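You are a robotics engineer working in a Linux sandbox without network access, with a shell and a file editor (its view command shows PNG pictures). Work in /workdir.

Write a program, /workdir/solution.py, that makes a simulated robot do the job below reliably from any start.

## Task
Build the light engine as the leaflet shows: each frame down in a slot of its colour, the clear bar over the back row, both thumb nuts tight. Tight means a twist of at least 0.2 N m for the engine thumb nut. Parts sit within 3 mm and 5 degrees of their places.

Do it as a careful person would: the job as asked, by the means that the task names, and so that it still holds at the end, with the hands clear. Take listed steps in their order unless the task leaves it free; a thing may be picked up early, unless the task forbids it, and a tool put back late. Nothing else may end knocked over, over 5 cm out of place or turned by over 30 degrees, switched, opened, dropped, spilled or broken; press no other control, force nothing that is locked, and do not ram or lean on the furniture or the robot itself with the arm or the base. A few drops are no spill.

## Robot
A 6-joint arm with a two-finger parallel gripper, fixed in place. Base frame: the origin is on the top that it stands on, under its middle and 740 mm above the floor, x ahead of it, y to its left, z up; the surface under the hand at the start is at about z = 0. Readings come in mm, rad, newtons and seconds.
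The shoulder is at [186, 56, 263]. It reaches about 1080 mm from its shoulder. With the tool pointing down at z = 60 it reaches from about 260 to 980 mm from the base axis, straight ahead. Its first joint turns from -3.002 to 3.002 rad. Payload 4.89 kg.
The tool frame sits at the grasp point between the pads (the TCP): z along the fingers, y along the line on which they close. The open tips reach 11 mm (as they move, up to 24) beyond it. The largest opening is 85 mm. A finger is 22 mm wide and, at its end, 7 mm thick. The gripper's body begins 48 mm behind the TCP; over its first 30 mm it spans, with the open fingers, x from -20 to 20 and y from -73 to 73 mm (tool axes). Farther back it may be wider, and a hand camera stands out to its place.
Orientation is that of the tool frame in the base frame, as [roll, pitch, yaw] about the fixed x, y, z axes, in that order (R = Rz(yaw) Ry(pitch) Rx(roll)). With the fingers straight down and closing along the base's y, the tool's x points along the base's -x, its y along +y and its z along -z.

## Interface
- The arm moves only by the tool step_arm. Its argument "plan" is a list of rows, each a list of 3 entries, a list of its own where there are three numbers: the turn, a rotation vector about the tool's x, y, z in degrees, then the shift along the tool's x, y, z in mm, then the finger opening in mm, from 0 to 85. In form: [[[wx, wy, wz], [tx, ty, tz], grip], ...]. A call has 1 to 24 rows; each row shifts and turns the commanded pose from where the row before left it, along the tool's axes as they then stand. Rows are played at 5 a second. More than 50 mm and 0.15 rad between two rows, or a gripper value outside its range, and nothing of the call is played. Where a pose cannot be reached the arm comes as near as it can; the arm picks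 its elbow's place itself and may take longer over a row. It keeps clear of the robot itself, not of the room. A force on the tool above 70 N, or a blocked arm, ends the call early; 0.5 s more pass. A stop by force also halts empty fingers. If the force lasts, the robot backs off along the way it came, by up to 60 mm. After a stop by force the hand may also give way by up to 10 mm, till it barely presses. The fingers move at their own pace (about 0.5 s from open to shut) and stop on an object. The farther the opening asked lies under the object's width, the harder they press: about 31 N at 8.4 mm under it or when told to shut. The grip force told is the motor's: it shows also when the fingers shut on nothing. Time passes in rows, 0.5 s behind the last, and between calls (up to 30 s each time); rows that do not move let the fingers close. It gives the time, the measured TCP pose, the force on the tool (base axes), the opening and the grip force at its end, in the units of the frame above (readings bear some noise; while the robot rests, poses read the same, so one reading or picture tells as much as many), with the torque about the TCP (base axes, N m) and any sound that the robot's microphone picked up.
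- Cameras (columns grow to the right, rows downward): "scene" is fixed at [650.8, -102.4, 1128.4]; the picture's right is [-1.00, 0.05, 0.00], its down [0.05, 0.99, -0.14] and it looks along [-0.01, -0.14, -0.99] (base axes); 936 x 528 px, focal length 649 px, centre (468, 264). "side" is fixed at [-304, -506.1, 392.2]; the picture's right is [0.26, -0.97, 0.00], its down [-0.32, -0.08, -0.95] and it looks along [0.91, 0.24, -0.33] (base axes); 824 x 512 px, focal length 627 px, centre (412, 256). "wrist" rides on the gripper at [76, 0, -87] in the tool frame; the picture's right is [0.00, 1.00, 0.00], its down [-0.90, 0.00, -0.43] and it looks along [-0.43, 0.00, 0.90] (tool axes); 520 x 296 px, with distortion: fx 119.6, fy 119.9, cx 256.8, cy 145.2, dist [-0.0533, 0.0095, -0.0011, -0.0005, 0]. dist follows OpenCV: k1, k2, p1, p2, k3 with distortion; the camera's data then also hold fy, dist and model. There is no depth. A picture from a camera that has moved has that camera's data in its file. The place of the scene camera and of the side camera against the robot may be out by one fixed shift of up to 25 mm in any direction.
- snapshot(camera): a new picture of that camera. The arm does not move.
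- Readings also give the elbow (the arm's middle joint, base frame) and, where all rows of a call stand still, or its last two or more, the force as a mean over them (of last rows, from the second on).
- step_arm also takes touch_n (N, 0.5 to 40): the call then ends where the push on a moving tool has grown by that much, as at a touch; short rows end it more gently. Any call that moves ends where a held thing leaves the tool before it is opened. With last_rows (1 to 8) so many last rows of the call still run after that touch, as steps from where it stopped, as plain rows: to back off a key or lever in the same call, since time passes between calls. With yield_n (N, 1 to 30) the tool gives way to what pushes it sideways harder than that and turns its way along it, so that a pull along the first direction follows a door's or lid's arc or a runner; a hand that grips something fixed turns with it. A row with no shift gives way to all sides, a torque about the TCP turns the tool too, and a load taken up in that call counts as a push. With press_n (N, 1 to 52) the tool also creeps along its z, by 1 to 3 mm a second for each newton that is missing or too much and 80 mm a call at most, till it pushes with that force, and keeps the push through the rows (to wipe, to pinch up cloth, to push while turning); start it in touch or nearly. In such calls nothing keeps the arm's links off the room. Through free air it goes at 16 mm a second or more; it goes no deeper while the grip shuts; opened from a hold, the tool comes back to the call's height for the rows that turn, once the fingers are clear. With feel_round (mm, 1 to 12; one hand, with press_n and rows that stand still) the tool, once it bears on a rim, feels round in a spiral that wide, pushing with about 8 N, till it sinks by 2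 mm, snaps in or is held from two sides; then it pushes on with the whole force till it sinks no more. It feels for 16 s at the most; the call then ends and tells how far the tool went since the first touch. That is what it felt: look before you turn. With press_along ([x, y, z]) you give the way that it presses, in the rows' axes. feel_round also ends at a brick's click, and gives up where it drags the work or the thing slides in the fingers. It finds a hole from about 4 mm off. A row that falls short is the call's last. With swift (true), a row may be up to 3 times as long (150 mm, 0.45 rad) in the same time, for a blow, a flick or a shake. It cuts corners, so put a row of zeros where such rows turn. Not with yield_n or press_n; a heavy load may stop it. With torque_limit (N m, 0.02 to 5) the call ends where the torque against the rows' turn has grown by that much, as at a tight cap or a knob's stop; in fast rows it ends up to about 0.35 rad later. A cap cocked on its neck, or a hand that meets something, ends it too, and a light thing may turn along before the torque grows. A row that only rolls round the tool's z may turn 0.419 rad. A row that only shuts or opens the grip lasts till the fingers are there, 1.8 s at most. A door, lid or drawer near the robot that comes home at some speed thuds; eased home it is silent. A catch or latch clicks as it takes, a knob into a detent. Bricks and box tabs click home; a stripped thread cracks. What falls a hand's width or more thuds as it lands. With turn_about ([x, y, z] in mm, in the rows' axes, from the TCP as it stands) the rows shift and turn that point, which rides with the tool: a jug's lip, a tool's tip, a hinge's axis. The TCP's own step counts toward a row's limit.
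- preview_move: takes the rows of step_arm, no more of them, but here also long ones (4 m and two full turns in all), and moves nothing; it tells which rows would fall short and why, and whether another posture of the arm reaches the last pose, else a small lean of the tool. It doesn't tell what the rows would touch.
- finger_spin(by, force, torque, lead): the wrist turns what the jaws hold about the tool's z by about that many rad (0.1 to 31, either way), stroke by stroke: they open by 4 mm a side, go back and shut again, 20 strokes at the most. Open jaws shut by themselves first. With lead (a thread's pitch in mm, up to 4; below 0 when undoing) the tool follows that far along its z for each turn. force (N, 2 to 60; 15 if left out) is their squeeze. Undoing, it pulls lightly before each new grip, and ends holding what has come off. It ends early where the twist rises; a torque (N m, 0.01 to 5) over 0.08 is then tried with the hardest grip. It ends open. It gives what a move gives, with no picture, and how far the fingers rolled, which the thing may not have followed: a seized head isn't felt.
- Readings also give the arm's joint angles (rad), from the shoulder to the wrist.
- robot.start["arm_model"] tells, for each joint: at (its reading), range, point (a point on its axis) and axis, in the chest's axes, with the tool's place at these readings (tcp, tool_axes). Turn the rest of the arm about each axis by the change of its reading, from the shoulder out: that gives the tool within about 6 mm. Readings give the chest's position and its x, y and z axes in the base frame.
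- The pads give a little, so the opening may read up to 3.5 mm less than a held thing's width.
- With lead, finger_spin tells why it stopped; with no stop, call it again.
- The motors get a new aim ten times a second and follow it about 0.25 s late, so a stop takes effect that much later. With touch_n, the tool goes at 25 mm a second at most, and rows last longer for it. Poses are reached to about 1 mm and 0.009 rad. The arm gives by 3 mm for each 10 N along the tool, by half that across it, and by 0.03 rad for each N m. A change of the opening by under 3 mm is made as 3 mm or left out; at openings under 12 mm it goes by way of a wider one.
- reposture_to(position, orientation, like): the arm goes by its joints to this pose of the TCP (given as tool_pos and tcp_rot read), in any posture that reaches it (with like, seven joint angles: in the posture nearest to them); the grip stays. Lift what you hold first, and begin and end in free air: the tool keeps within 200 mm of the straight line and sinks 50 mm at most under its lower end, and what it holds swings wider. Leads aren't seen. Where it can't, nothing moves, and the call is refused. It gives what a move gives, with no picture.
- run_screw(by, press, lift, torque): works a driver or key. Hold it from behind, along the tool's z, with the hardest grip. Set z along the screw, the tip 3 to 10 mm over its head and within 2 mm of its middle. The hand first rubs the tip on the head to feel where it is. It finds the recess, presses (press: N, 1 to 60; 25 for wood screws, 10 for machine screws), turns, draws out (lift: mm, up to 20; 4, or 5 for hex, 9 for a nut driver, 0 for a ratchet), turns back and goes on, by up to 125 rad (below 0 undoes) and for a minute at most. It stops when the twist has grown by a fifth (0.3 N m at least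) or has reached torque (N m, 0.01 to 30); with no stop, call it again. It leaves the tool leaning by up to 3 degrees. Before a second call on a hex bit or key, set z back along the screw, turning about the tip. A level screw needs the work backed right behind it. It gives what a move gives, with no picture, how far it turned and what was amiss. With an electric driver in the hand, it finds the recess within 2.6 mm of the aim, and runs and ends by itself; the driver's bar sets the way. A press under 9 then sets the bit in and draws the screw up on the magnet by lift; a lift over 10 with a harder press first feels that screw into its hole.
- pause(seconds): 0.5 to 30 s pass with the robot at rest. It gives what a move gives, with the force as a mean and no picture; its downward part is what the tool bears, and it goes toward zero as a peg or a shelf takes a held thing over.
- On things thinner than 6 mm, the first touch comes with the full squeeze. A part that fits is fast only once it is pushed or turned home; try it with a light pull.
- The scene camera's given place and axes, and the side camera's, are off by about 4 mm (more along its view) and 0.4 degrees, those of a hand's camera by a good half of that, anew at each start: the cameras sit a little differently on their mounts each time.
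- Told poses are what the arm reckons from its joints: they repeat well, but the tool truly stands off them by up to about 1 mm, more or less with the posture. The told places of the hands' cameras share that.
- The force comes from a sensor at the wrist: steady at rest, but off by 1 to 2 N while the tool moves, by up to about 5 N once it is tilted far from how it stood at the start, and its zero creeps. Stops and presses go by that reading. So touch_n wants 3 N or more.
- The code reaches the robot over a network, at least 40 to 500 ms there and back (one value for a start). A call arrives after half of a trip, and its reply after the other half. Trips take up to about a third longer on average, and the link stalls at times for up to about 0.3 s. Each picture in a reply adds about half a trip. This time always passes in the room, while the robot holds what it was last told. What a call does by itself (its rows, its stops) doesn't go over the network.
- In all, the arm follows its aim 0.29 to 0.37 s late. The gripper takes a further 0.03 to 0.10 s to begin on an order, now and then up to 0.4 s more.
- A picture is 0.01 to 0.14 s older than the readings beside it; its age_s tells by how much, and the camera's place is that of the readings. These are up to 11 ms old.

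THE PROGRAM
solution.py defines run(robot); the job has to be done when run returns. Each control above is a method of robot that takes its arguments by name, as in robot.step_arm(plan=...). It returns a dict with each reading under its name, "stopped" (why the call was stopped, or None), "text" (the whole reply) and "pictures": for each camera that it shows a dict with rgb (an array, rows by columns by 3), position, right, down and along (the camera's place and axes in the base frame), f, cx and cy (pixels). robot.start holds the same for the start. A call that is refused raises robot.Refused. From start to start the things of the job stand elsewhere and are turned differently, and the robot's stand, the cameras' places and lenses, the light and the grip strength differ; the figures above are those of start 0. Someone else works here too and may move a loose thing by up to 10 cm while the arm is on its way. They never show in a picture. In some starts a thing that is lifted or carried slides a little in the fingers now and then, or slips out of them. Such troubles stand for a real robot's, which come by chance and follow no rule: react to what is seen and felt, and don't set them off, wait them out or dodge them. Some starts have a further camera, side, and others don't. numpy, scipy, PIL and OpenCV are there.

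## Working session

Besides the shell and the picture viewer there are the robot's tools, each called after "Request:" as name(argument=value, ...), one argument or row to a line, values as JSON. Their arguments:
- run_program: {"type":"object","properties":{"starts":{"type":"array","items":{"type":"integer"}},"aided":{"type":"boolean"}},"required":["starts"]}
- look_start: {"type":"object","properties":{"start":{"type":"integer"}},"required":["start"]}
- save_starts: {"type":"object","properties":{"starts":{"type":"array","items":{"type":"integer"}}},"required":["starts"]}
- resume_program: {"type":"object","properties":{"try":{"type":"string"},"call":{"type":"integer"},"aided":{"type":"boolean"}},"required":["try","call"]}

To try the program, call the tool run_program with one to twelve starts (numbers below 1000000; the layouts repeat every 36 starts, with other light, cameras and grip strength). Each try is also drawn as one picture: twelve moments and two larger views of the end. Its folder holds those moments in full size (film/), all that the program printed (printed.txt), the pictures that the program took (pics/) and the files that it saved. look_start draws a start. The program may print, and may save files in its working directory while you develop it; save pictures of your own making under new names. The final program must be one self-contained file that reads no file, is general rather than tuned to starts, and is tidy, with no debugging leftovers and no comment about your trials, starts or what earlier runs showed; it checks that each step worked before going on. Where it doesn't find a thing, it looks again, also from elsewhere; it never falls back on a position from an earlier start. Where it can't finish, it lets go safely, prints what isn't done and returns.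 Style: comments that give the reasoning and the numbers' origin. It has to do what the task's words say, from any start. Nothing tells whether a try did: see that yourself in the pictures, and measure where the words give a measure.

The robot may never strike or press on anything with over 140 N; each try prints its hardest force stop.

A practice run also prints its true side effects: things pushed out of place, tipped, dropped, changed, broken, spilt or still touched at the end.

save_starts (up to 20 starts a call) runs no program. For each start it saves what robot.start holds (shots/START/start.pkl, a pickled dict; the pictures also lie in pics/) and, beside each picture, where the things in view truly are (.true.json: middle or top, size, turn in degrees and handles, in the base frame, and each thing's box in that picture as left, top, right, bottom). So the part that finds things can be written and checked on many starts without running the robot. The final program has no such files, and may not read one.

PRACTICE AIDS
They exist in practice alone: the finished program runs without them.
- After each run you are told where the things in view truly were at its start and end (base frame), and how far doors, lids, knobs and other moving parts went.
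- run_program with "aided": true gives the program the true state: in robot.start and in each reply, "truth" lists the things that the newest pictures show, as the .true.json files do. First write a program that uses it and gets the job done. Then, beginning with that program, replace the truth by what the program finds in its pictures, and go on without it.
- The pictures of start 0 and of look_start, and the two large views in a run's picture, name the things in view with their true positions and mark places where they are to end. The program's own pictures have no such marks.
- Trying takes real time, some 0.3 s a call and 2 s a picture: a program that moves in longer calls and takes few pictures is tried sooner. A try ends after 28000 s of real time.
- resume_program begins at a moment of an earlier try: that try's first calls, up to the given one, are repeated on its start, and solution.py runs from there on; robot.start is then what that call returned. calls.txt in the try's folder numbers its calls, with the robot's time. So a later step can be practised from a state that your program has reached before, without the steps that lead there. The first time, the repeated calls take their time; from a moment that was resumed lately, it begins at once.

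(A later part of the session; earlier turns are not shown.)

View /workdir/runs/033_start104/film.png

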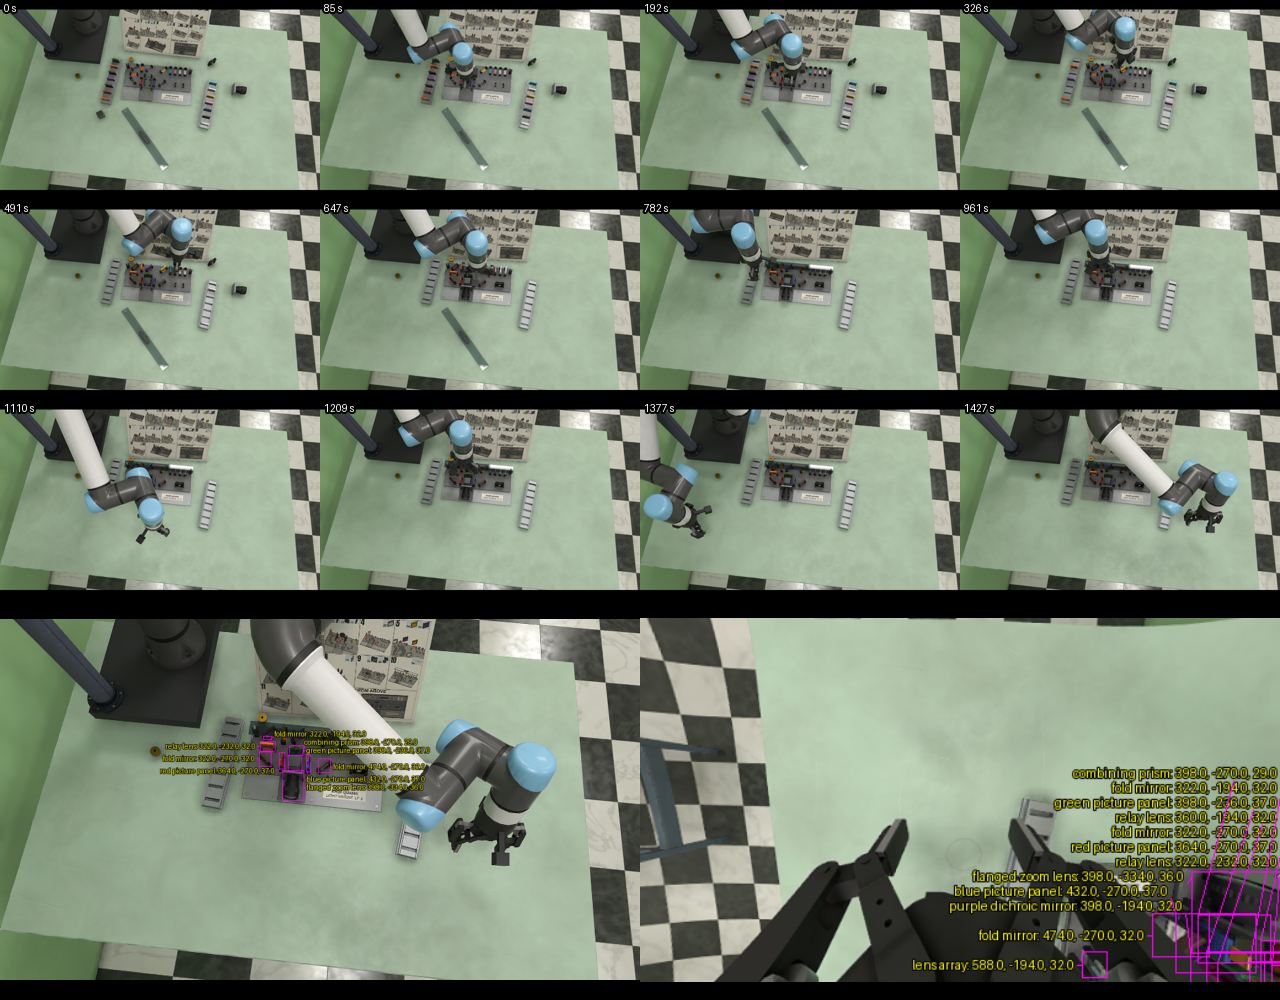

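View /workdir/runs/033_start43/film.png

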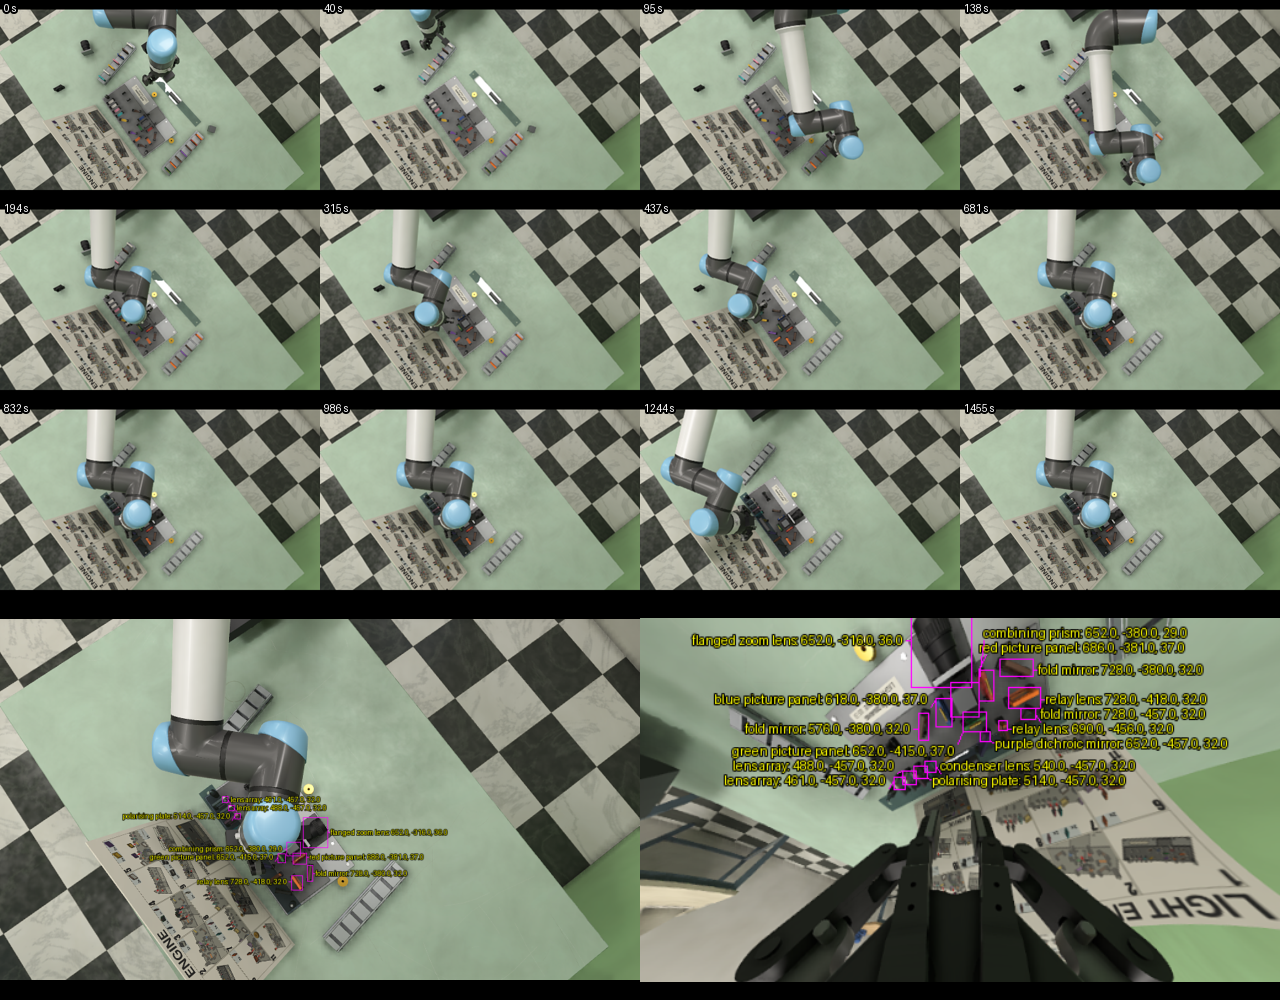

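```bash
cd /workdir && wc src/*.py && cat src/job.py
```

```text
   152   1078   7818 src/arm.py
   309   2082  16963 src/eyes.py
   127   1068   7598 src/fallen.py
   336   2036  17306 src/job.py
   231   1720  11770 src/models.py
   310   2235  17261 src/plan.py
   309   2286  16641 src/sight.py
   299   2009  14516 src/vision.py
   130    860   6522 src/world.py
  2203  15374 116395 total
from eyes import *

# ---------------------------------------------------------------------------------------------
# The job.
# ---------------------------------------------------------------------------------------------

class Job(Survey):
    """Takes the parts to their seats one by one."""

    def __init__(self, robot):
        super().__init__(robot)
        self.tight = []    # the nuts that have been tightened

    def ways_on(self, part, seat):
        """Where a part may go next, best first, as (poses, steepest lean of the hand). Only what stands
        upright goes to its seat. What has fallen is first brought onto the bare table, where its height is
        known exactly and the hand has room to lean, and is then set upright there."""
        planner = self.planner
        if part.T[2, 2] > 0.99:
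            yield [seat], 50
        elif part.name == 'bar':
            # It falls back onto its plate from any roll under 75 degrees.
            for roll in (0, 0.9):
                yield planner.table_poses(part, [rot((roll, 0, 0))]), STEEPEST
        elif planner.lies_free(part):
            yield planner.table_poses(part, RESTS[:1]), STEEPEST
            yield planner.half_way(part), STEEPEST
        yield planner.table_poses(part, [part.T[:3, :3]]), STEEPEST

    def choose(self, part, seat):
        """The best Move for a part, of those that the robot can carry out; None if there is none."""
        planner = self.planner
        for goals, steepest in self.ways_on(part, seat):
            for _ in range(6):
                move = goals and planner.transfer(part, goals, self.arm.T, steepest)
                if not move:
                    break
                body = Boxes([(pose(), hand_shape(move.width)), (inv(move.G), part.solids)])
                move.above = planner.raised(lifted(move.place.T, part.kind.entry + 10), body, CRUISE)
                fetch = planner.route(self.arm.T, move.pick.clear, hand_boxes(move.pick.opening), planner.obstacles())
                bring = planner.route(move.pick.clear, move.above, body, planner.obstacles([part]))
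                if fetch is None or not self.arm.allows(fetch + [move.pick.T]):
                    planner.barred.append(move.pick.T)
                elif bring is None or not self.arm.allows(fetch + bring + [move.place.T]):
                    planner.barred.append(move.place.T)
                else:
                    return move
        return None

    def inspect(self, part, move):
        """Settles a part's pose from the posture in which it will be taken, so that the arm's own
        errors cancel. False if it isn't there."""
        world = self.world
        self.arm.grip(move.pick.opening)
        if not self.travel(self.planner.raised(move.pick.clear, self.body(), CRUISE)):
            self.planner.barred.append(move.pick.T)
            return False
        view, point = self.picture(), part.middle()
        if part.rack:
            self.settle_rack(part.rack, [view])
        self.refresh(view, point)
        if part.T is None:
            return False
        T = fit([view], world.bodies([part]), part.solids, part.T, (1.5, 1.5, 0, 0, 0, 1.5), pose(part.middle()), (1, 0.5, 0))[0]
        # One view among the guides is weaker evidence than the three close ones by which a fallen part was found.
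        if presence([view], world.bodies([part]), part.solids, T) > (0 if part.tumbled else 0.2):
            part.T = T
            return part.name != 'fan' or self.read_label(part, [view])
        if part.rack:
            self.find_rack(part.rack)
        self.relocate(part, part.middle())
        return False

    def retreat(self, way=(0, 0, LIFT)):
        self.arm.go(self.planner.raised(pose(way) @ self.arm.T, self.body(), 0), 15)

    def pick(self, part, move):
        """Takes a part and draws it clear; False if the hand doesn't find it as it was seen."""
        arm, stance = self.arm, move.pick
        way = (stance.clear - stance.T)[:3, 3]
        if abs(arm.opening - stance.opening) > 1:
            arm.grip(stance.opening)
        if not self.travel(stance.clear):
            self.planner.barred.append(stance.T)
            return False
        touched = arm.creep(stance.T, 4, 5)
        if arm.T[2, 3] - stance.T[2, 3] < (2 if touched else 3.5):
            arm.grip(0)
            # The pads give, so the opening reads up to 3.5 mm under the width.
            if -3.5 < arm.width - move.width < 2.5:
                # The pads have centred and squared the part; only along their faces does it lie as it stood.
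                self.held, self.G, arm.load = part, nudged(move.G, offset(stance.T, arm.T) * (1, 0, 1, 0, 1, 0)), arm.width
                part.T = part.rack = None
                # What has fallen may be caught on something, so it is drawn slowly.
                if not arm.creep(pose(way) @ arm.T, 2 if part.tumbled else 5, 15):
                    return True
                self.held = None
            arm.grip(stance.opening)
        self.planner.barred.append(stance.T)
        self.retreat(way)
        self.relocate(part, apply(stance.T @ inv(move.G), part.kind.centre))
        return False

    def aim(self, move, trust, on_engine):
        """Looks at the part in the hand and at its place, and gives the tool pose that brings it there;
        None if the hand would have no room in that pose. Parts slide down in the fingers; otherwise the grip as
        it was taken is known better than a picture tells it, unless that differs clearly or is to be trusted."""
        world, part, view = self.world, self.held, self.view()
        engine, load, target = world.engine, self.arm.T @ inv(self.G), move.target
        if on_engine:
            others = world.bodies([engine] + world.load_of(engine)) + [(load, part.solids)]
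            seen = fit([view], others, world.loaded(engine), engine.T, (1, 1, 0.3, 0, 0, 0.15), softs=(1, 0.5, 0))[0]
            target = seen @ inv(engine.T) @ target
        seen = fit([view], world.bodies(), part.solids, load, (2, 0.3, 3, 0.3, 4, 0.5), self.arm.T)[0]
        moved = apply(seen, part.kind.centre) - apply(load, part.kind.centre)
        if not (trust or np.linalg.norm(moved[:2]) > 2.5 or np.linalg.norm(offset(load, seen)[3:]) > 0.1):
            seen = lifted(load, moved[2])
        goal = target @ inv(seen) @ self.arm.T
        as_planned = np.linalg.norm(offset(goal, move.place.T)[3:]) < 0.06
        return goal if as_planned or self.planner.stance(goal, move.width, 6, self.planner.obstacles()) else None

    def descend(self, goal, height):
        """Goes across to stand over a pose, and then down to that height above it."""
        self.arm.go(lifted(goal, self.arm.T[2, 3] - goal[2, 3]))
        self.arm.creep(lifted(goal, height), 5, 6)

    def enter(self, goal, entry):
        """Lowers the part in the hand till it bears; True if it has then gone in by most of `entry`."""
        arm = self.arm
        self.descend(goal, entry + 5)
        # A thin part that is held by its faces would only swivel between the pads if it were to feel round.
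        for feel in (True, False) if arm.width > 8 else (False,):
            # Friction in a guide can stop the hand early, so it pushes on for as long as the part sinks.
            for _ in range(3):
                before = arm.T[2, 3]
                arm.creep(lifted(goal, -6), 1.5, 8)
                if arm.T[2, 3] < goal[2, 3] + 1 or before - arm.T[2, 3] < 0.4:
                    break
            if arm.T[2, 3] - goal[2, 3] < 0.45 * entry:
                return True
            if feel:
                arm.play([arm.T] * 2, press_n=9, feel_round=3, press_along=(-arm.T[2, :3]).tolist())
                goal = pose((*arm.T[:2, 3], goal[2, 3]), arm.T[:3, :3])
        return False

    def insert(self, move):
        """Brings the part in the hand into its seat and lets it go; False if it is still in the hand."""
        arm, part = self.arm, self.held
        # If two aims miss, the next ones lie a little to each side: the guides take what comes within about 1.5 mm.
        for attempt, aside in enumerate([(0, 0), (0, 0), (0, 1.3), (0, -1.3), (1.3, 0), (-1.3, 0)]):
            # The bar's holes lie so far apart that the least turn in the fingers matters.
            goal = self.aim(move, attempt > 1 or attempt != (part.name == 'bar'), True) if self.travel(move.above) else None
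            if goal is None:
                break
            if self.enter(pose(move.target[:3, :2] @ aside) @ goal, part.kind.entry):
                arm.grip(move.place.opening)
                self.held, part.T, part.fitted = None, move.target, True
                self.retreat()
                if not self.stands_fitted(part, [self.view()]):
                    self.relocate(part, part.middle())
                return True
            arm.shift((0, 0, move.above[2, 3] - arm.T[2, 3]), 5)
        return False

    def set_down(self, move):
        """Brings the part in the hand to its pose on the table and lets it go; False if it is still in the hand."""
        goal = self.aim(move, True, False) if self.travel(move.above) else None
        if goal is not None:
            self.descend(goal, 8)
            self.arm.creep(lifted(goal, -6), 1, 4)
            self.release(move.place.opening)
        return goal is not None

    def release(self, opening):
        """Lets go of a part that bears on the table, and looks at how it has come to lie."""
        part, self.held = self.held, None
        point = apply(self.arm.T @ inv(self.G), part.kind.centre)
        self.arm.grip(opening)
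        self.retreat()
        self.relocate(part, point)

    def unload(self):
        """Sets down whatever is in the hand on a free spot, just as it is held."""
        arm, part = self.arm, self.held
        for (x, y), yaw in itertools.product(self.planner.free_spots(part, arm.T[:3, 3]), (0, 45, -45, 90, -90)):
            if self.travel(self.planner.raised(pose((x, y, 0), rot_z(yaw) @ arm.T[:3, :3]), self.body(), CRUISE)):
                arm.creep(lifted(arm.T, -hand_boxes(round(arm.width)).heights(arm.T).min()), 3, 4)
                return self.release(min(arm.width + 20, 85))
        raise Failure(f'there is no way to set the {part.name} part down')

    def after_slip(self):
        """Rises with the fingers still shut, so that they brush nothing; what they still hold is set down."""
        part, self.held = self.held, None
        print(f'The {part.name} part has slipped from the fingers and is sought.')
        part.lose(self.arm.T[:3, 3].copy(), tumbled=True)
        self.arm.go(self.planner.raised(self.arm.T, self.body(), CRUISE + 25), 10, touch_n=15)
        if self.arm.width > 2:
            self.held = part
            self.unload()

    def drag(self, part):
        """Draws a part round which the jaws have no room into the open, under a light press of the shut
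        fingers. Gives the point where it should lie then."""
        arm, way, point = self.arm, self.planner.drag(part), part.middle()
        if way:
            T, shift = way
            arm.grip(0)
            if self.travel(lifted(T, LIFT)):
                self.descend(T, 6)
                if arm.creep(lifted(T, -6), 0.7, 4):
                    arm.play([arm.T] * 3, press_n=5)
                    arm.shift(shift, 2, press_n=5, touch_n=12)
                    point[:2] = arm.T[:2, 3]
                self.retreat()
        return point

    def stands_fitted(self, part, views):
        """Whether the views show a part down in its seat, and not stuck on its way in. The guides leave it
        no play sideways. A part that is stuck is explained a third better, or more, by a higher pose."""
        others, spread = self.world.bodies([part]), (0.4, 0.4, 2, 1.5, 1.5, 0.5)
        tries = [fit(views, others, part.solids, lifted(part.T, dz), spread, pose(part.middle()), (1, 0.5, 0))[0]
                 for dz in np.arange(0, part.kind.entry + 1, 7)]
        loss, pixels = misfit(views, others, part.solids, tries + [None]).T
        down, *higher = loss[-1] - loss[:-1]
        return down > 0.25 * (pixels[0] + 20) and 1.2 * down > max(higher) and tries[0][2, 3] < part.T[2, 3] + 3

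    def advance(self, part, seat):
        """One try at bringing a part to its seat, or nearer to that."""
        if part.T is None:
            self.search(part)
        # A part may have dropped into its seat. A nut is on its stud however far it has been run down.
        here = lifted(seat, min(part.T[2, 3] - seat[2, 3], 0)) if part.name == 'nut' else seat
        if part.kind.apart(part.T, here) < 3:
            part.T, part.fitted = here, True
            return
        move = self.choose(part, seat)
        if move and not self.inspect(part, move):
            return
        move = move and self.choose(part, seat)
        if not move:
            # What was barred may not be in the way once the part has been looked at again, and a far part
            # may be within reach only if the upper arm passes closer over the leaflet. Failing that, it is dragged.
            point = self.drag(part) if self.planner.room < ROOM else part.middle()
            self.planner.start_afresh(self.planner.room / 2)
            self.relocate(part, point)
        elif self.pick(part, move):
            if not (self.insert(move) if part.kind.apart(move.target, seat) < 1 else self.set_down(move)):
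                self.planner.barred.append(move.place.T)
                self.unload()

    def install(self, part):
        """Brings a part to its seat. One that has fallen takes up to four moves, and may slip again in each."""
        self.planner.start_afresh()
        self.watch_leaflet()
        for _ in range(16):
            try:
                self.advance(part, self.world.engine.T @ part.seat)
            except Slip:
                self.after_slip()
            if part.fitted:
                return
        raise Failure(f'the {part.name} part does not go into its place')

    def tighten(self, nut):
        """Runs a nut down its stud; True if the twist has risen to the mark and the nut is seen down on the bar."""
        arm = self.arm
        # The finger tips end just under the knurled head, and the wrist starts from the middle of its range.
        tools = [hand(nut.T[:3, 3] + (0, 0, 9 + tip(25)), yaw) for yaw in range(0, 360, 30)]
        arm.grip(39)
        T = next((T for T in sorted(tools, key=lambda T: abs(self.kin.to_wrist(T)[5])) if self.travel(lifted(T, 30))), None)
        if T is None:
            raise Failure('the hand cannot be brought over a thumb nut')
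        arm.creep(T, 3, 5)
        # Up to ten turns of 1 mm, of which it needs six, and half as much again as the 0.2 N m that count as tight.
        spins = (arm.read(self.robot.finger_spin(by=12.5, force=15, lead=1.0, torque=0.3)) for _ in range(5))
        stopped = next(filter(None, spins), '')
        arm.opening = 39
        self.retreat()
        nut.T = lifted(nut.T, POST_TOP + 3 - nut.T[2, 3])
        return 'torque asked' in stopped and self.stands_fitted(nut, [self.view()])

    def fasten(self, nut):
        for _ in range(3):
            self.install(nut)
            if self.tighten(nut):
                self.tight.append(nut)
                return
            self.relocate(nut, nut.middle())
        raise Failure('a thumb nut does not come tight')

    def doubtful(self, parts):
        """Those of the fitted parts that don't show in their seats from the engine's front and back."""
        engine = self.world.engine
        self.arm.grip(85)
        views = [view for yaws in self.sides(yaw_of(engine.T) + 90, 2) for view in self.look(engine.T[:3, 3], 130, yaws)]
        return [part for part in parts if not self.stands_fitted(part, views)]

    def recheck(self, parts):
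        """Looks fitted parts over, since a later one may have fallen on them, and fits anew what isn't in its seat."""
        for part in self.doubtful(parts):
            self.relocate(part, part.middle())
            self.install(part)

    def build(self):
        self.survey()
        *optics, bar, left, right = self.world.parts
        for part in optics:
            self.install(part)
        # The bar shuts the back row in, so all is checked before it goes on.
        self.recheck(optics)
        self.install(bar)
        self.fasten(left)
        self.fasten(right)
        self.recheck([part for part in optics if part.seat[1, 3] != BACK_ROW])

    def withdraw(self):
        """Sets down what is in the hand, and rises clear of the work."""
        if self.held:
            self.arm.load = None
            self.unload()
        self.arm.go(self.planner.raised(self.arm.T, self.body(), CRUISE + 40), 15, touch_n=10)

    def undone(self):
        missing = [part.name for part in self.world.parts if not part.fitted]
        return f'not fitted: {", ".join(missing) or "nothing"}; thumb nuts tight: {len(self.tight)} of 2'


def run(robot):
    job = Job(robot)
    try:
        job.build()
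        print('Done: every part is in its place and both thumb nuts are tight.')
    except (Failure, robot.Refused) as reason:
        print(f'Not done, as {reason}; {job.undone()}.')
        with contextlib.suppress(Failure, robot.Refused):
            job.withdraw()
```

```bash
cd /workdir && cat src/eyes.py src/world.py
```

```text
from fallen import *
from plan import *
from arm import *

# ---------------------------------------------------------------------------------------------
# Looking about.
# ---------------------------------------------------------------------------------------------

class Failure(Exception):
    """The job can't be carried on."""


class Rig:
    """The arm with its cameras: moves along clear routes and takes pictures in true places."""

    def __init__(self, robot):
        self.robot, self.arm, self.world = robot, Arm(robot), World()
        self.kin = self.arm.kin
        self.planner = Planner(self.world, self.kin)
        self.mount = np.zeros(6)    # how the hand camera sits off its told place
        self.scene = None           # the true place of the scene camera
        self.held = self.G = None   # the part in the hand, and the tool's pose in that part's frame

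    def view(self, camera='wrist'):
        view = View(self.robot.snapshot(camera=camera)['pictures'][camera])
        if camera == 'wrist':
            view.T = nudged(view.T, self.mount)
        elif self.scene is not None:
            view.T = self.scene
        arm = stand_shape() + [MAST] + [rod(*link) for link in self.kin.links(self.arm.T)]
        leave_out(view, [(self.arm.T, hand_shape(self.arm.width)), (pose(), arm)], 2 if camera == 'wrist' else 8)
        return view

    def picture(self, camera='wrist'):
        """A view for seeking things: its colours can be compared with PAINT, and the parts that are
        printed on the leaflet don't count."""
        view, leaflet = self.view(camera), self.world.leaflet
        if leaflet.T is not None:
            leave_out(view, [(leaflet.T, leaflet.solids)], 3)
        balance(view, self.world)
        return view

    def body(self):
        """What rides on the wrist, in the tool frame."""
        if self.held:
            return Boxes([(pose(), hand_shape(self.arm.width)), (inv(self.G), self.held.solids)])
        return hand_boxes(round(min(max(self.arm.width, self.arm.opening), 85)))

    def travel(self, goal):
        """Goes to a pose by a clear route; False if there is none or the arm doesn't get there."""
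        corners = self.planner.route(self.arm.T, goal, self.body(), self.planner.obstacles())
        if corners is None or not self.arm.allows(corners):
            return False
        for T in corners:
            if not self.arm.is_at(T, 1.5) and (self.arm.go(T, 30.0 if self.held else 45.0) or not self.arm.is_at(T, 6)):
                return False
        return True

    def yaws_from(self, yaw, count):
        """Sides spread evenly from `yaw`, those nearest to the camera's present one first."""
        return sorted(yaw + np.arange(count) * 360 / count, key=lambda y: -np.cos(np.radians(y - yaw_of(self.arm.T))))

    def sides(self, yaw, count):
        """The same, each side with the two next to it in case it has no room."""
        return [[side, side + 30, side - 30] for side in self.yaws_from(yaw, count)]

    def go_over(self, point, height, yaws, aside=0.0, tilt=0.0):
        """Brings the hand camera over a point, on the first side of `yaws` where there is room. With
        `aside` the fingers stay that far beyond the point, so that they don't hide it."""
        body, obstacles, found = self.body(), self.planner.obstacles(), []
        for (k, yaw), lean, dz in itertools.product(enumerate(yaws), (0, 20, -20, 40, -40), (0, 40, 100)):
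            T = hand((point[0], point[1], 0), yaw, tilt + lean) @ pose((-aside, 0, -height - dz))
            if self.planner.is_free(T, body, obstacles, 12):
                found.append((k + abs(lean) / 10 + dz / 40, T))
        return any(self.travel(T) for _, T in sorted(found, key=lambda f: f[0])[:4])

    def look(self, *where):
        """A list with the picture from go_over's place, or an empty one if the hand can't get there."""
        return [self.picture()] if self.go_over(*where) else []


class Survey(Rig):
    """Finds out where everything stands."""

    def find_engine_in_scene(self):
        """The engine's rough pose. If the arm hides it, the arm swings aside at its present height."""
        for swing in (0.0, 0.5, -1.0):
            if swing:
                self.arm.go(self.kin.from_wrist(self.kin.to_wrist(self.arm.T) + (swing, 0, 0, 0, 0, 0)), touch_n=5)
            view = self.view('scene')
            score, T = find_engine(view, flat(*ray_point(view, view.c, 0)[:2]), 400, range(0, 360, 4))
            if score > 0.6:
                self.world.engine.T = fit([view], [], self.world.engine.solids, T, (20, 20, 0, 0, 0, 5), softs=(3, 3, 2, 1))[0]
                return view
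        raise Failure('the engine is not to be seen')

    def align(self, view):
        """Moves the scene camera's place until its picture agrees with where the engine is."""
        engine = self.world.engine
        seen = find_engine(view, engine.T, 40, (-2, 0, 2))[1]
        seen = fit([view], [], engine.solids, seen, (20, 20, 0, 0, 0, 5), softs=(3, 2))[0]
        view.T = engine.T @ inv(seen) @ view.T
        seen = fit([view], [], engine.solids, engine.T, (20, 20, 20, 0.5, 0.5, 0.5), view.T, (2, 1, 0.5, 0.5))[0]
        self.scene = view.T = engine.T @ inv(seen) @ view.T
        balance(view, self.world)
        self.world.leaflet.T = find_leaflet(view, self.world)

    def calibrate(self):
        """The engine, seen from four sides, gives both its own pose and the hand camera's true place."""
        engine = self.world.engine
        views = [self.view() for yaws in self.sides(yaw_of(engine.T), 4) if self.go_over(engine.T[:3, 3], 130, yaws)]
        if len(views) < 3:
            raise Failure('the hand camera cannot be brought over the engine')
        # The tall posts can mislead the correlation in one view, so all start from the median.
        rough = nudged(engine.T, np.median([offset(engine.T, find_engine(v, engine.T, 48, range(-4, 5, 2))[1]) for v in views], axis=0))
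        engine.T, seen = fit(views, [], engine.solids, rough, (10, 10, 0, 0, 0, 3), softs=(3, 2, 1.5))[0], []
        for view in views:
            T = fit([view], [], engine.solids, engine.T, (5, 5, 3, 0.5, 0.5, 1), softs=(2, 1.5, 1))[0]
            T, (match,) = fit([view], [], engine.solids, T, (20, 20, 20, 5, 5, 5), softs=(1, 0.5, 0, 0))
            # Beyond the picture's own scatter, told tool poses are off by some 0.2 mm and 0.04 degrees.
            scatter = 9 * np.linalg.inv(match.normal()[0]) + np.diag([0.2 ** 2] * 3 + [0.0007 ** 2] * 3)
            seen.append((view.T, inv(T) @ view.T, np.linalg.cholesky(np.linalg.inv(scatter)).T))

        def misses(x):
            T = engine.T @ flat(x[6], x[7], 0, x[8])
            usual = [x[:3] / 3, x[3:6] / 0.006]    # the camera's mount is true to about 3 mm and 0.3 degrees
            return np.concatenate([firm @ offset(T @ local, nudged(told, x[:6])) for told, local, firm in seen] + usual)

        x = least_squares(misses, np.zeros(9), x_scale='jac', loss='cauchy', f_scale=2.0).x
        self.mount, engine.T = x[:6], engine.T @ flat(x[6], x[7], 0, x[8])
        for view in views:
            view.T = nudged(view.T, self.mount)
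        return views

    def sweep(self, near):
        """Ever more views: from both sides of a point, then from all round the engine. Each comes with one
        by the scene camera, since the arm now hides another part of the table."""
        across = self.arm.T[:3, 1] * (70, 70, 0)
        around = apply(self.world.engine.T, [(x, y, 0) for x in (-380, 0, 380) for y in (-260, 40)])
        for point in [near + across, near - across] + sorted(around, key=lambda p: np.linalg.norm(p - near)):
            yield self.look(point, 140, self.yaws_from(yaw_of(self.arm.T), 4), 20) + [self.picture('scene')]

    def unplaced(self):
        """The things that should stand upright on the table, but it isn't known where."""
        parts = [p for p in self.world.parts if not (p.tumbled or p is self.held or p.name in FRAME_COLOURS)]
        return [t for t in self.world.racks + parts if t.T is None]

    def note(self, view):
        """Enters those of them that a view shows."""
        for thing, T in spot(view, self.world, self.unplaced()).items():
            thing.T = T

    def refresh(self, view, point):
        """Settles the upright parts on the table round a point, and looks for those that have been moved."""
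        world = self.world
        for part in world.parts:
            stands = part.T is not None and not (part.rack or part.fitted or part.tumbled)
            if not stands or np.linalg.norm(part.middle() - point) > 110 + part.kind.radius:
                continue
            others = world.bodies([part])
            shape = Silhouette(part.solids, [Evidence(view, others)])
            T = shape.climb(part.T, (4, 4, 0, 0, 0, 4))
            inside, marks = next(shape.draw(T, 0))
            if shape.share(T) > 0.6:
                part.T = fit([view], others, part.solids, T, (4, 4, 0, 0, 0, 6))[0]
            elif marks[inside].sum() < -0.3 * inside.sum():
                part.lose(part.middle(), tumbled=False)
        if self.unplaced():
            self.note(view)

    def rack_views(self, rack):
        """One view over each half of a rack, with the fingers beside it, so that all frames show their tops."""
        yaws = self.yaws_from(yaw_of(rack.T), 2)
        yaws += [yaw + turn for yaw in yaws for turn in (40, -40)]
        return [view for y in (-70, 70) for view in self.look(apply(rack.T, (0, y, 0)), 100, yaws, 45)]

    def fit_rack(self, rack, solids, views):
        """The pose of a rack. Its pockets repeat every 36 mm, so the fit starts from several places along it."""
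        others = self.world.bodies([rack] + self.world.load_of(rack))
        tries = [fit(views, others, solids, rack.T @ flat(0, y), (10, 10, 0, 0, 0, 4), softs=(4, 3, 2, 1))[0]
                 for y in range(-36, 37, 18)]
        T = tries[np.argmin(misfit(views, others, solids, tries)[:, 0])]
        return fit(views, others, solids, T, (3, 3, 0, 0, 0, 1), softs=(1, 0.5, 0))

    def read_racks(self):
        """Reads the colour of each frame's top, and shares the leaflet's colours out among the pockets."""
        # Each frame is drawn with a ribbon, so that the ribbons that there are don't tint the tops under them.
        frames = [Solid(f'{k} {s.paint}', P @ s.T, 2 * s.half) for k, P in enumerate(POCKETS) for s in frame_shape('red')]
        pockets = []
        for rack in self.world.racks:
            views = self.rack_views(rack)
            if not views:
                raise Failure('the hand camera cannot be brought over a rack')
            rack.T, matches = self.fit_rack(rack, rack.solids + frames, views)
            pockets += [(rack, P, top_colour(matches, f'{k} red')) for k, P in enumerate(POCKETS)]
        parts = [p for p in self.world.parts if p.name in FRAME_COLOURS]
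        for i, j in zip(*linear_sum_assignment([[colour_miss(colour, p.name) for p in parts] for *_, colour in pockets])):
            rack, P, _ = pockets[i]
            parts[j].rack, parts[j].T = rack, rack.T @ P

    def survey(self):
        world = self.world
        scene = self.find_engine_in_scene()
        self.align(scene)
        views = self.calibrate()
        self.align(scene)
        if world.leaflet.T is not None:
            self.settle_leaflet(views + [scene])
        self.note(scene)
        sweep = self.sweep(apply(world.engine.T, (0, -100, 0)))
        while self.unplaced() and (views := next(sweep, None)):
            for view in views[::-1]:
                self.note(view)
        if any(rack.T is None for rack in world.racks):
            raise Failure('a rack of frames is not to be seen')
        self.read_racks()
        for part in self.unplaced():
            part.lose(world.engine.T[:3, 3], tumbled=False)

    def settle_leaflet(self, views):
        leaflet, others = self.world.leaflet, self.world.bodies([self.world.leaflet])
        leaflet.T = fit(views, others, leaflet.solids, leaflet.T, (15, 15, 0, 0, 0, 4), softs=(4, 3, 2, 1.5, 1))[0]

    def watch_leaflet(self):
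        """The shoulder sweeps a circle of 210 mm whatever the hand does. A leaflet that stands within it
        gets pushed aside a little, and the hand has to keep off it where it is now."""
        leaflet = self.world.leaflet
        if leaflet.T is not None and Boxes([(leaflet.T, leaflet.solids)]).distances(self.kin.base[None]).min() < 220:
            self.settle_leaflet([self.view('scene')])

    def settle_rack(self, rack, views):
        """Racks stand loose and shift a little as frames are drawn or dropped."""
        world = self.world
        others = world.bodies([rack] + world.load_of(rack))
        world.move_rack(rack, fit(views, others, world.loaded(rack), rack.T, (3, 3, 0, 0, 0, 1), softs=(2, 1, 0.5))[0])

    def find_rack(self, rack):
        """Finds a rack that may have been moved, with all that stands in it."""
        world = self.world
        ghost = Thing('loaded rack', world.loaded(rack))
        for view in itertools.chain.from_iterable(itertools.islice(self.sweep(rack.T[:3, 3]), 3)):
            found = spot(view, world, [ghost], [rack] + world.load_of(rack))
            if found and np.linalg.norm(found[ghost][:3, 3] - rack.T[:3, 3]) < 130:
                world.move_rack(rack, min((found[ghost] @ S for S in HALF_TURN), key=lambda T: np.linalg.norm(offset(rack.T, T)[3:])))
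                break
        world.move_rack(rack, self.fit_rack(rack, ghost.solids, self.rack_views(rack))[0])

    def read_label(self, fan, views):
        """The fan's outline doesn't tell its front from its back; only the label on its hub does."""
        side = sum(label_side(view, fan.T) for view in views)
        for yaws in self.sides(yaw_of(fan.T) + 90, 2):
            if side == 0:
                side = sum(label_side(view, fan.T) for view in self.look(fan.middle(), 75, yaws, 30, -15))
        if side > 0:
            fan.T = fan.T @ HALF_TURN[1]
        return side != 0

    def examine(self, part, point, least=0.45):
        """Looks closely at a point from three sides, and enters the part if it lies there with that much presence."""
        world, kind = self.world, part.kind
        height = 45 + max(kind.radius, point[2])
        views = [view for yaws in self.sides(yaw_of(self.arm.T), 3) for view in self.look(point, height, yaws, 30, -15)]
        if len(views) < 2:
            return False
        for rack in world.racks:
            if np.linalg.norm(rack.T[:3, 3] - point) < 170:
                self.settle_rack(rack, views)
        pockets = world.empty_pockets() if part.name in FRAME_COLOURS else []
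        seats = [world.engine.T @ p.seat for p in world.parts if p.kind is kind or {p.name, part.name} <= set(FRAME_COLOURS)]
        T = locate(kind, views, world.bodies(), point, [P for _, P in pockets] + seats)
        if presence(views, world.bodies(), part.solids, T) < least:
            return False
        part.T, part.tumbled = T, True
        part.rack = next((rack for rack, P in pockets if kind.apart(T, P) < 3), None)
        if part.name == 'fan':
            self.read_label(part, views)
        return True

    def relocate(self, part, point):
        """Forgets a part's pose and takes it anew at a point; if it isn't there, it has to be sought."""
        part.lose(point, tumbled=True)
        self.examine(part, point)

    def search(self, part):
        """Finds a part that has fallen or isn't where it was."""
        world, views, tried, least = self.world, [], [], 0.7
        self.arm.grip(85)
        for station, (*close, scene) in enumerate(self.sweep(part.last)):
            views += close
            for view in close + [scene]:
                self.refresh(view, part.last)
            if part.T is not None:
                return
            if station == 4:
                # Pieces of the engine can pass for a pale part, so a faint match is taken only for want of a clear one.
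                tried, least = [], 0.45
            if station > 0:
                # The scene camera looks into the lamps' glare on whatever lies flat, so it has half a vote.
                scene.valid = scene.valid / 2
                volume = Volume(part.kind, views + [scene], world.bodies(), world.bench.min(0), world.bench.max(0), 5.0)
                points = volume.peaks(part.last)
                # Among the guides a pale part hardly stands out, but there it doesn't bounce far either.
                points.insert(1, np.r_[part.last[:2], 30])
                fresh = (p for p in points if not world.out_of_play(p) and all(np.linalg.norm((p - q)[:2]) > 25 for q in tried))
                for point in itertools.islice(fresh, 2):
                    tried.append(point)
                    if self.examine(part, point, least):
                        return
        raise Failure(f'the {part.name} part is not to be found')
from models import *

# ---------------------------------------------------------------------------------------------
# What is known to stand where, and how near the robot comes to it.
# ---------------------------------------------------------------------------------------------

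class Thing:
    def __init__(self, name, solids, T=None):
        self.name, self.solids, self.T = name, solids, T


class Part(Thing):
    """A loose part; T is None while it isn't known where it lies, and while it is in the hand."""

    def __init__(self, kind, seat):
        super().__init__(kind.name, kind.solids)
        self.kind = kind
        self.seat = seat        # its place in the engine's frame
        self.last = None        # the point where it was lost
        self.rack = None        # the rack that it stands in
        self.tumbled = False    # it has fallen or been knocked, and may lie any way up
        self.fitted = False

    def middle(self):
        return apply(self.T, self.kind.centre)

    def lose(self, where, tumbled):
        self.T, self.last, self.rack, self.tumbled, self.fitted = None, where, None, tumbled, False


class World:
    def __init__(self):
        self.engine, self.leaflet = Thing('engine', engine_shape()), Thing('leaflet', leaflet_shape())
        self.stand = Thing('stand', stand_shape(), pose())
        self.racks = [Thing('rack', rack_shape()) for _ in range(2)]
        frames, nut = {colour: frame_kind(colour) for colour, *_ in SLOTS}, nut_kind()
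        # Each kind with its seat in the engine's frame, in the leaflet's order. The lens has its
        # flange in the guides at y = -36; a nut first rests 6 turns of 1 mm above the bar.
        steps = ([(prism_kind(), flat(-52, 0, DECK))] + [(frames[c], flat(x, y, DECK, turn)) for c, x, y, turn in SLOTS]
                 + [(fan_kind(), flat(113, 0, DECK)), (lens_kind(), flat(-52, -64, DECK)), (bar_kind(), flat(0, BACK_ROW, POST_TOP))]
                 + [(nut, flat(x, BACK_ROW, STUD_TOP - nut.entry)) for x in (-POST_X, POST_X)])
        self.parts = [Part(kind, seat) for kind, seat in steps]
        self.bench = np.zeros((0, 2), np.float32)    # outline of the table top, as far as it has been seen

    def things(self, but=()):
        return [t for t in [self.engine, self.leaflet, self.stand] + self.racks + self.parts if t.T is not None and t not in but]

    def bodies(self, but=()):
        return [(t.T, t.solids) for t in self.things(but)]

    def load_of(self, holder):
        """The parts that stand in a rack, or in the engine."""
        return [p for p in self.parts if p.rack is holder or (p.fitted and holder is self.engine)]

    def loaded(self, holder):
        """The solids of a rack or the engine together with its load, in its own frame."""
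        return holder.solids + [s for p in self.load_of(holder) for s in placed(inv(holder.T) @ p.T, p.solids)]

    def move_rack(self, rack, T):
        for thing in self.load_of(rack):
            thing.T = T @ inv(rack.T) @ thing.T
        rack.T = T

    def empty_pockets(self):
        """Each as (rack, pose)."""
        return [(rack, rack.T @ P) for rack in self.racks for P in POCKETS
                if all(np.linalg.norm(p.T[:3, 3] - (rack.T @ P)[:3, 3]) > 10 for p in self.load_of(rack))]

    def near_engine(self, X):
        """The table reaches no farther from the engine, which is bolted to it."""
        local = apply(inv(self.engine.T), X)
        return (np.abs(local[..., 0]) < 690) & (np.abs(local[..., 1] + 40) < 430)

    def out_of_play(self, point):
        """No part is carried there, and the hand can't work there: by the robot's stand, or behind the leaflet."""
        behind = self.leaflet.T is not None and np.all(np.abs(apply(inv(self.leaflet.T), point)[:2] - (0, 200)) < (230, 200))
        return behind or np.hypot(point[0], point[1]) < 250

    def widen_bench(self, X):
        self.bench = cv2.convexHull(np.r_[self.bench, X[:, :2]].astype(np.float32))[:, 0]

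    def on_bench(self, X, margin=0.0):
        inside = np.ones(np.shape(X)[:-1], bool)
        corners = cv2.approxPolyDP(self.bench, 5, True)[:, 0]
        for a, (dx, dy) in zip(corners, np.roll(corners, -1, 0) - corners):
            inside &= dx * (X[..., 1] - a[1]) - dy * (X[..., 0] - a[0]) > margin * np.hypot(dx, dy)
        return inside


def skyline(bodies, X):
    """The height of the known bodies over points (x, y) of the table."""
    top = np.zeros(X.shape[:-1], np.float32)
    above = np.concatenate([X, np.full(top.shape + (1,), 500.0)], -1)
    for M, solid in ((inv(T @ s.T), s) for T, solids in bodies for s in solids):
        near, hit, _ = cast(solid, np.moveaxis(apply(M, above), -1, 0), M[:3, :3] @ (1e-4, 2e-4, -1))
        top = np.where(hit, np.maximum(top, 500 - near), top)
    return top.astype(np.float32)


class Boxes:
    """Solids as arrays, for measuring gaps; a round one counts as the box that holds it."""

    def __init__(self, bodies):
        self.T = np.array([T @ s.T for T, solids in bodies for s in solids])
        self.half = np.array([s.half for _, solids in bodies for s in solids])

    def distances(self, points):
        """From each point to each box."""
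        local = np.einsum('pnk,nkj->pnj', points[:, None] - self.T[:, :3, 3], self.T[:, :3, :3])
        return np.linalg.norm(np.maximum(np.abs(local) - self.half, 0), axis=2)

    def gaps(self, other, T, far=30.0):
        """For each of the other boxes, moved by T, the gap to the nearest of these (separating axes), `far` at most."""
        B = T @ other.T
        j, i = np.nonzero(self.distances(B[:, :3, 3]) < np.linalg.norm(other.half, axis=1)[:, None] + far)
        gaps = np.full(len(B), float(far))
        if len(i):
            a, b = self.T[i, :3, :3].transpose(0, 2, 1), B[j, :3, :3].transpose(0, 2, 1)
            axes = np.concatenate([a, b, np.cross(a[:, :, None], b[:, None]).reshape(-1, 9, 3)], 1)
            apart = np.abs(axes @ (B[j, :3, 3] - self.T[i, :3, 3])[..., None])
            apart -= np.abs(axes @ a.transpose(0, 2, 1)) @ self.half[i, :, None]
            apart -= np.abs(axes @ b.transpose(0, 2, 1)) @ other.half[j, :, None]
            length = np.linalg.norm(axes, axis=2)
            np.minimum.at(gaps, j, np.where(length > 0.01, apart[..., 0] / np.maximum(length, 0.01), -1e3).max(1))
        return gaps

    def heights(self, T):
        """The lowest point of each box, moved by T."""
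        B = T @ self.T
        return B[:, 2, 3] - (np.abs(B[:, 2, :3]) * self.half).sum(1)
```

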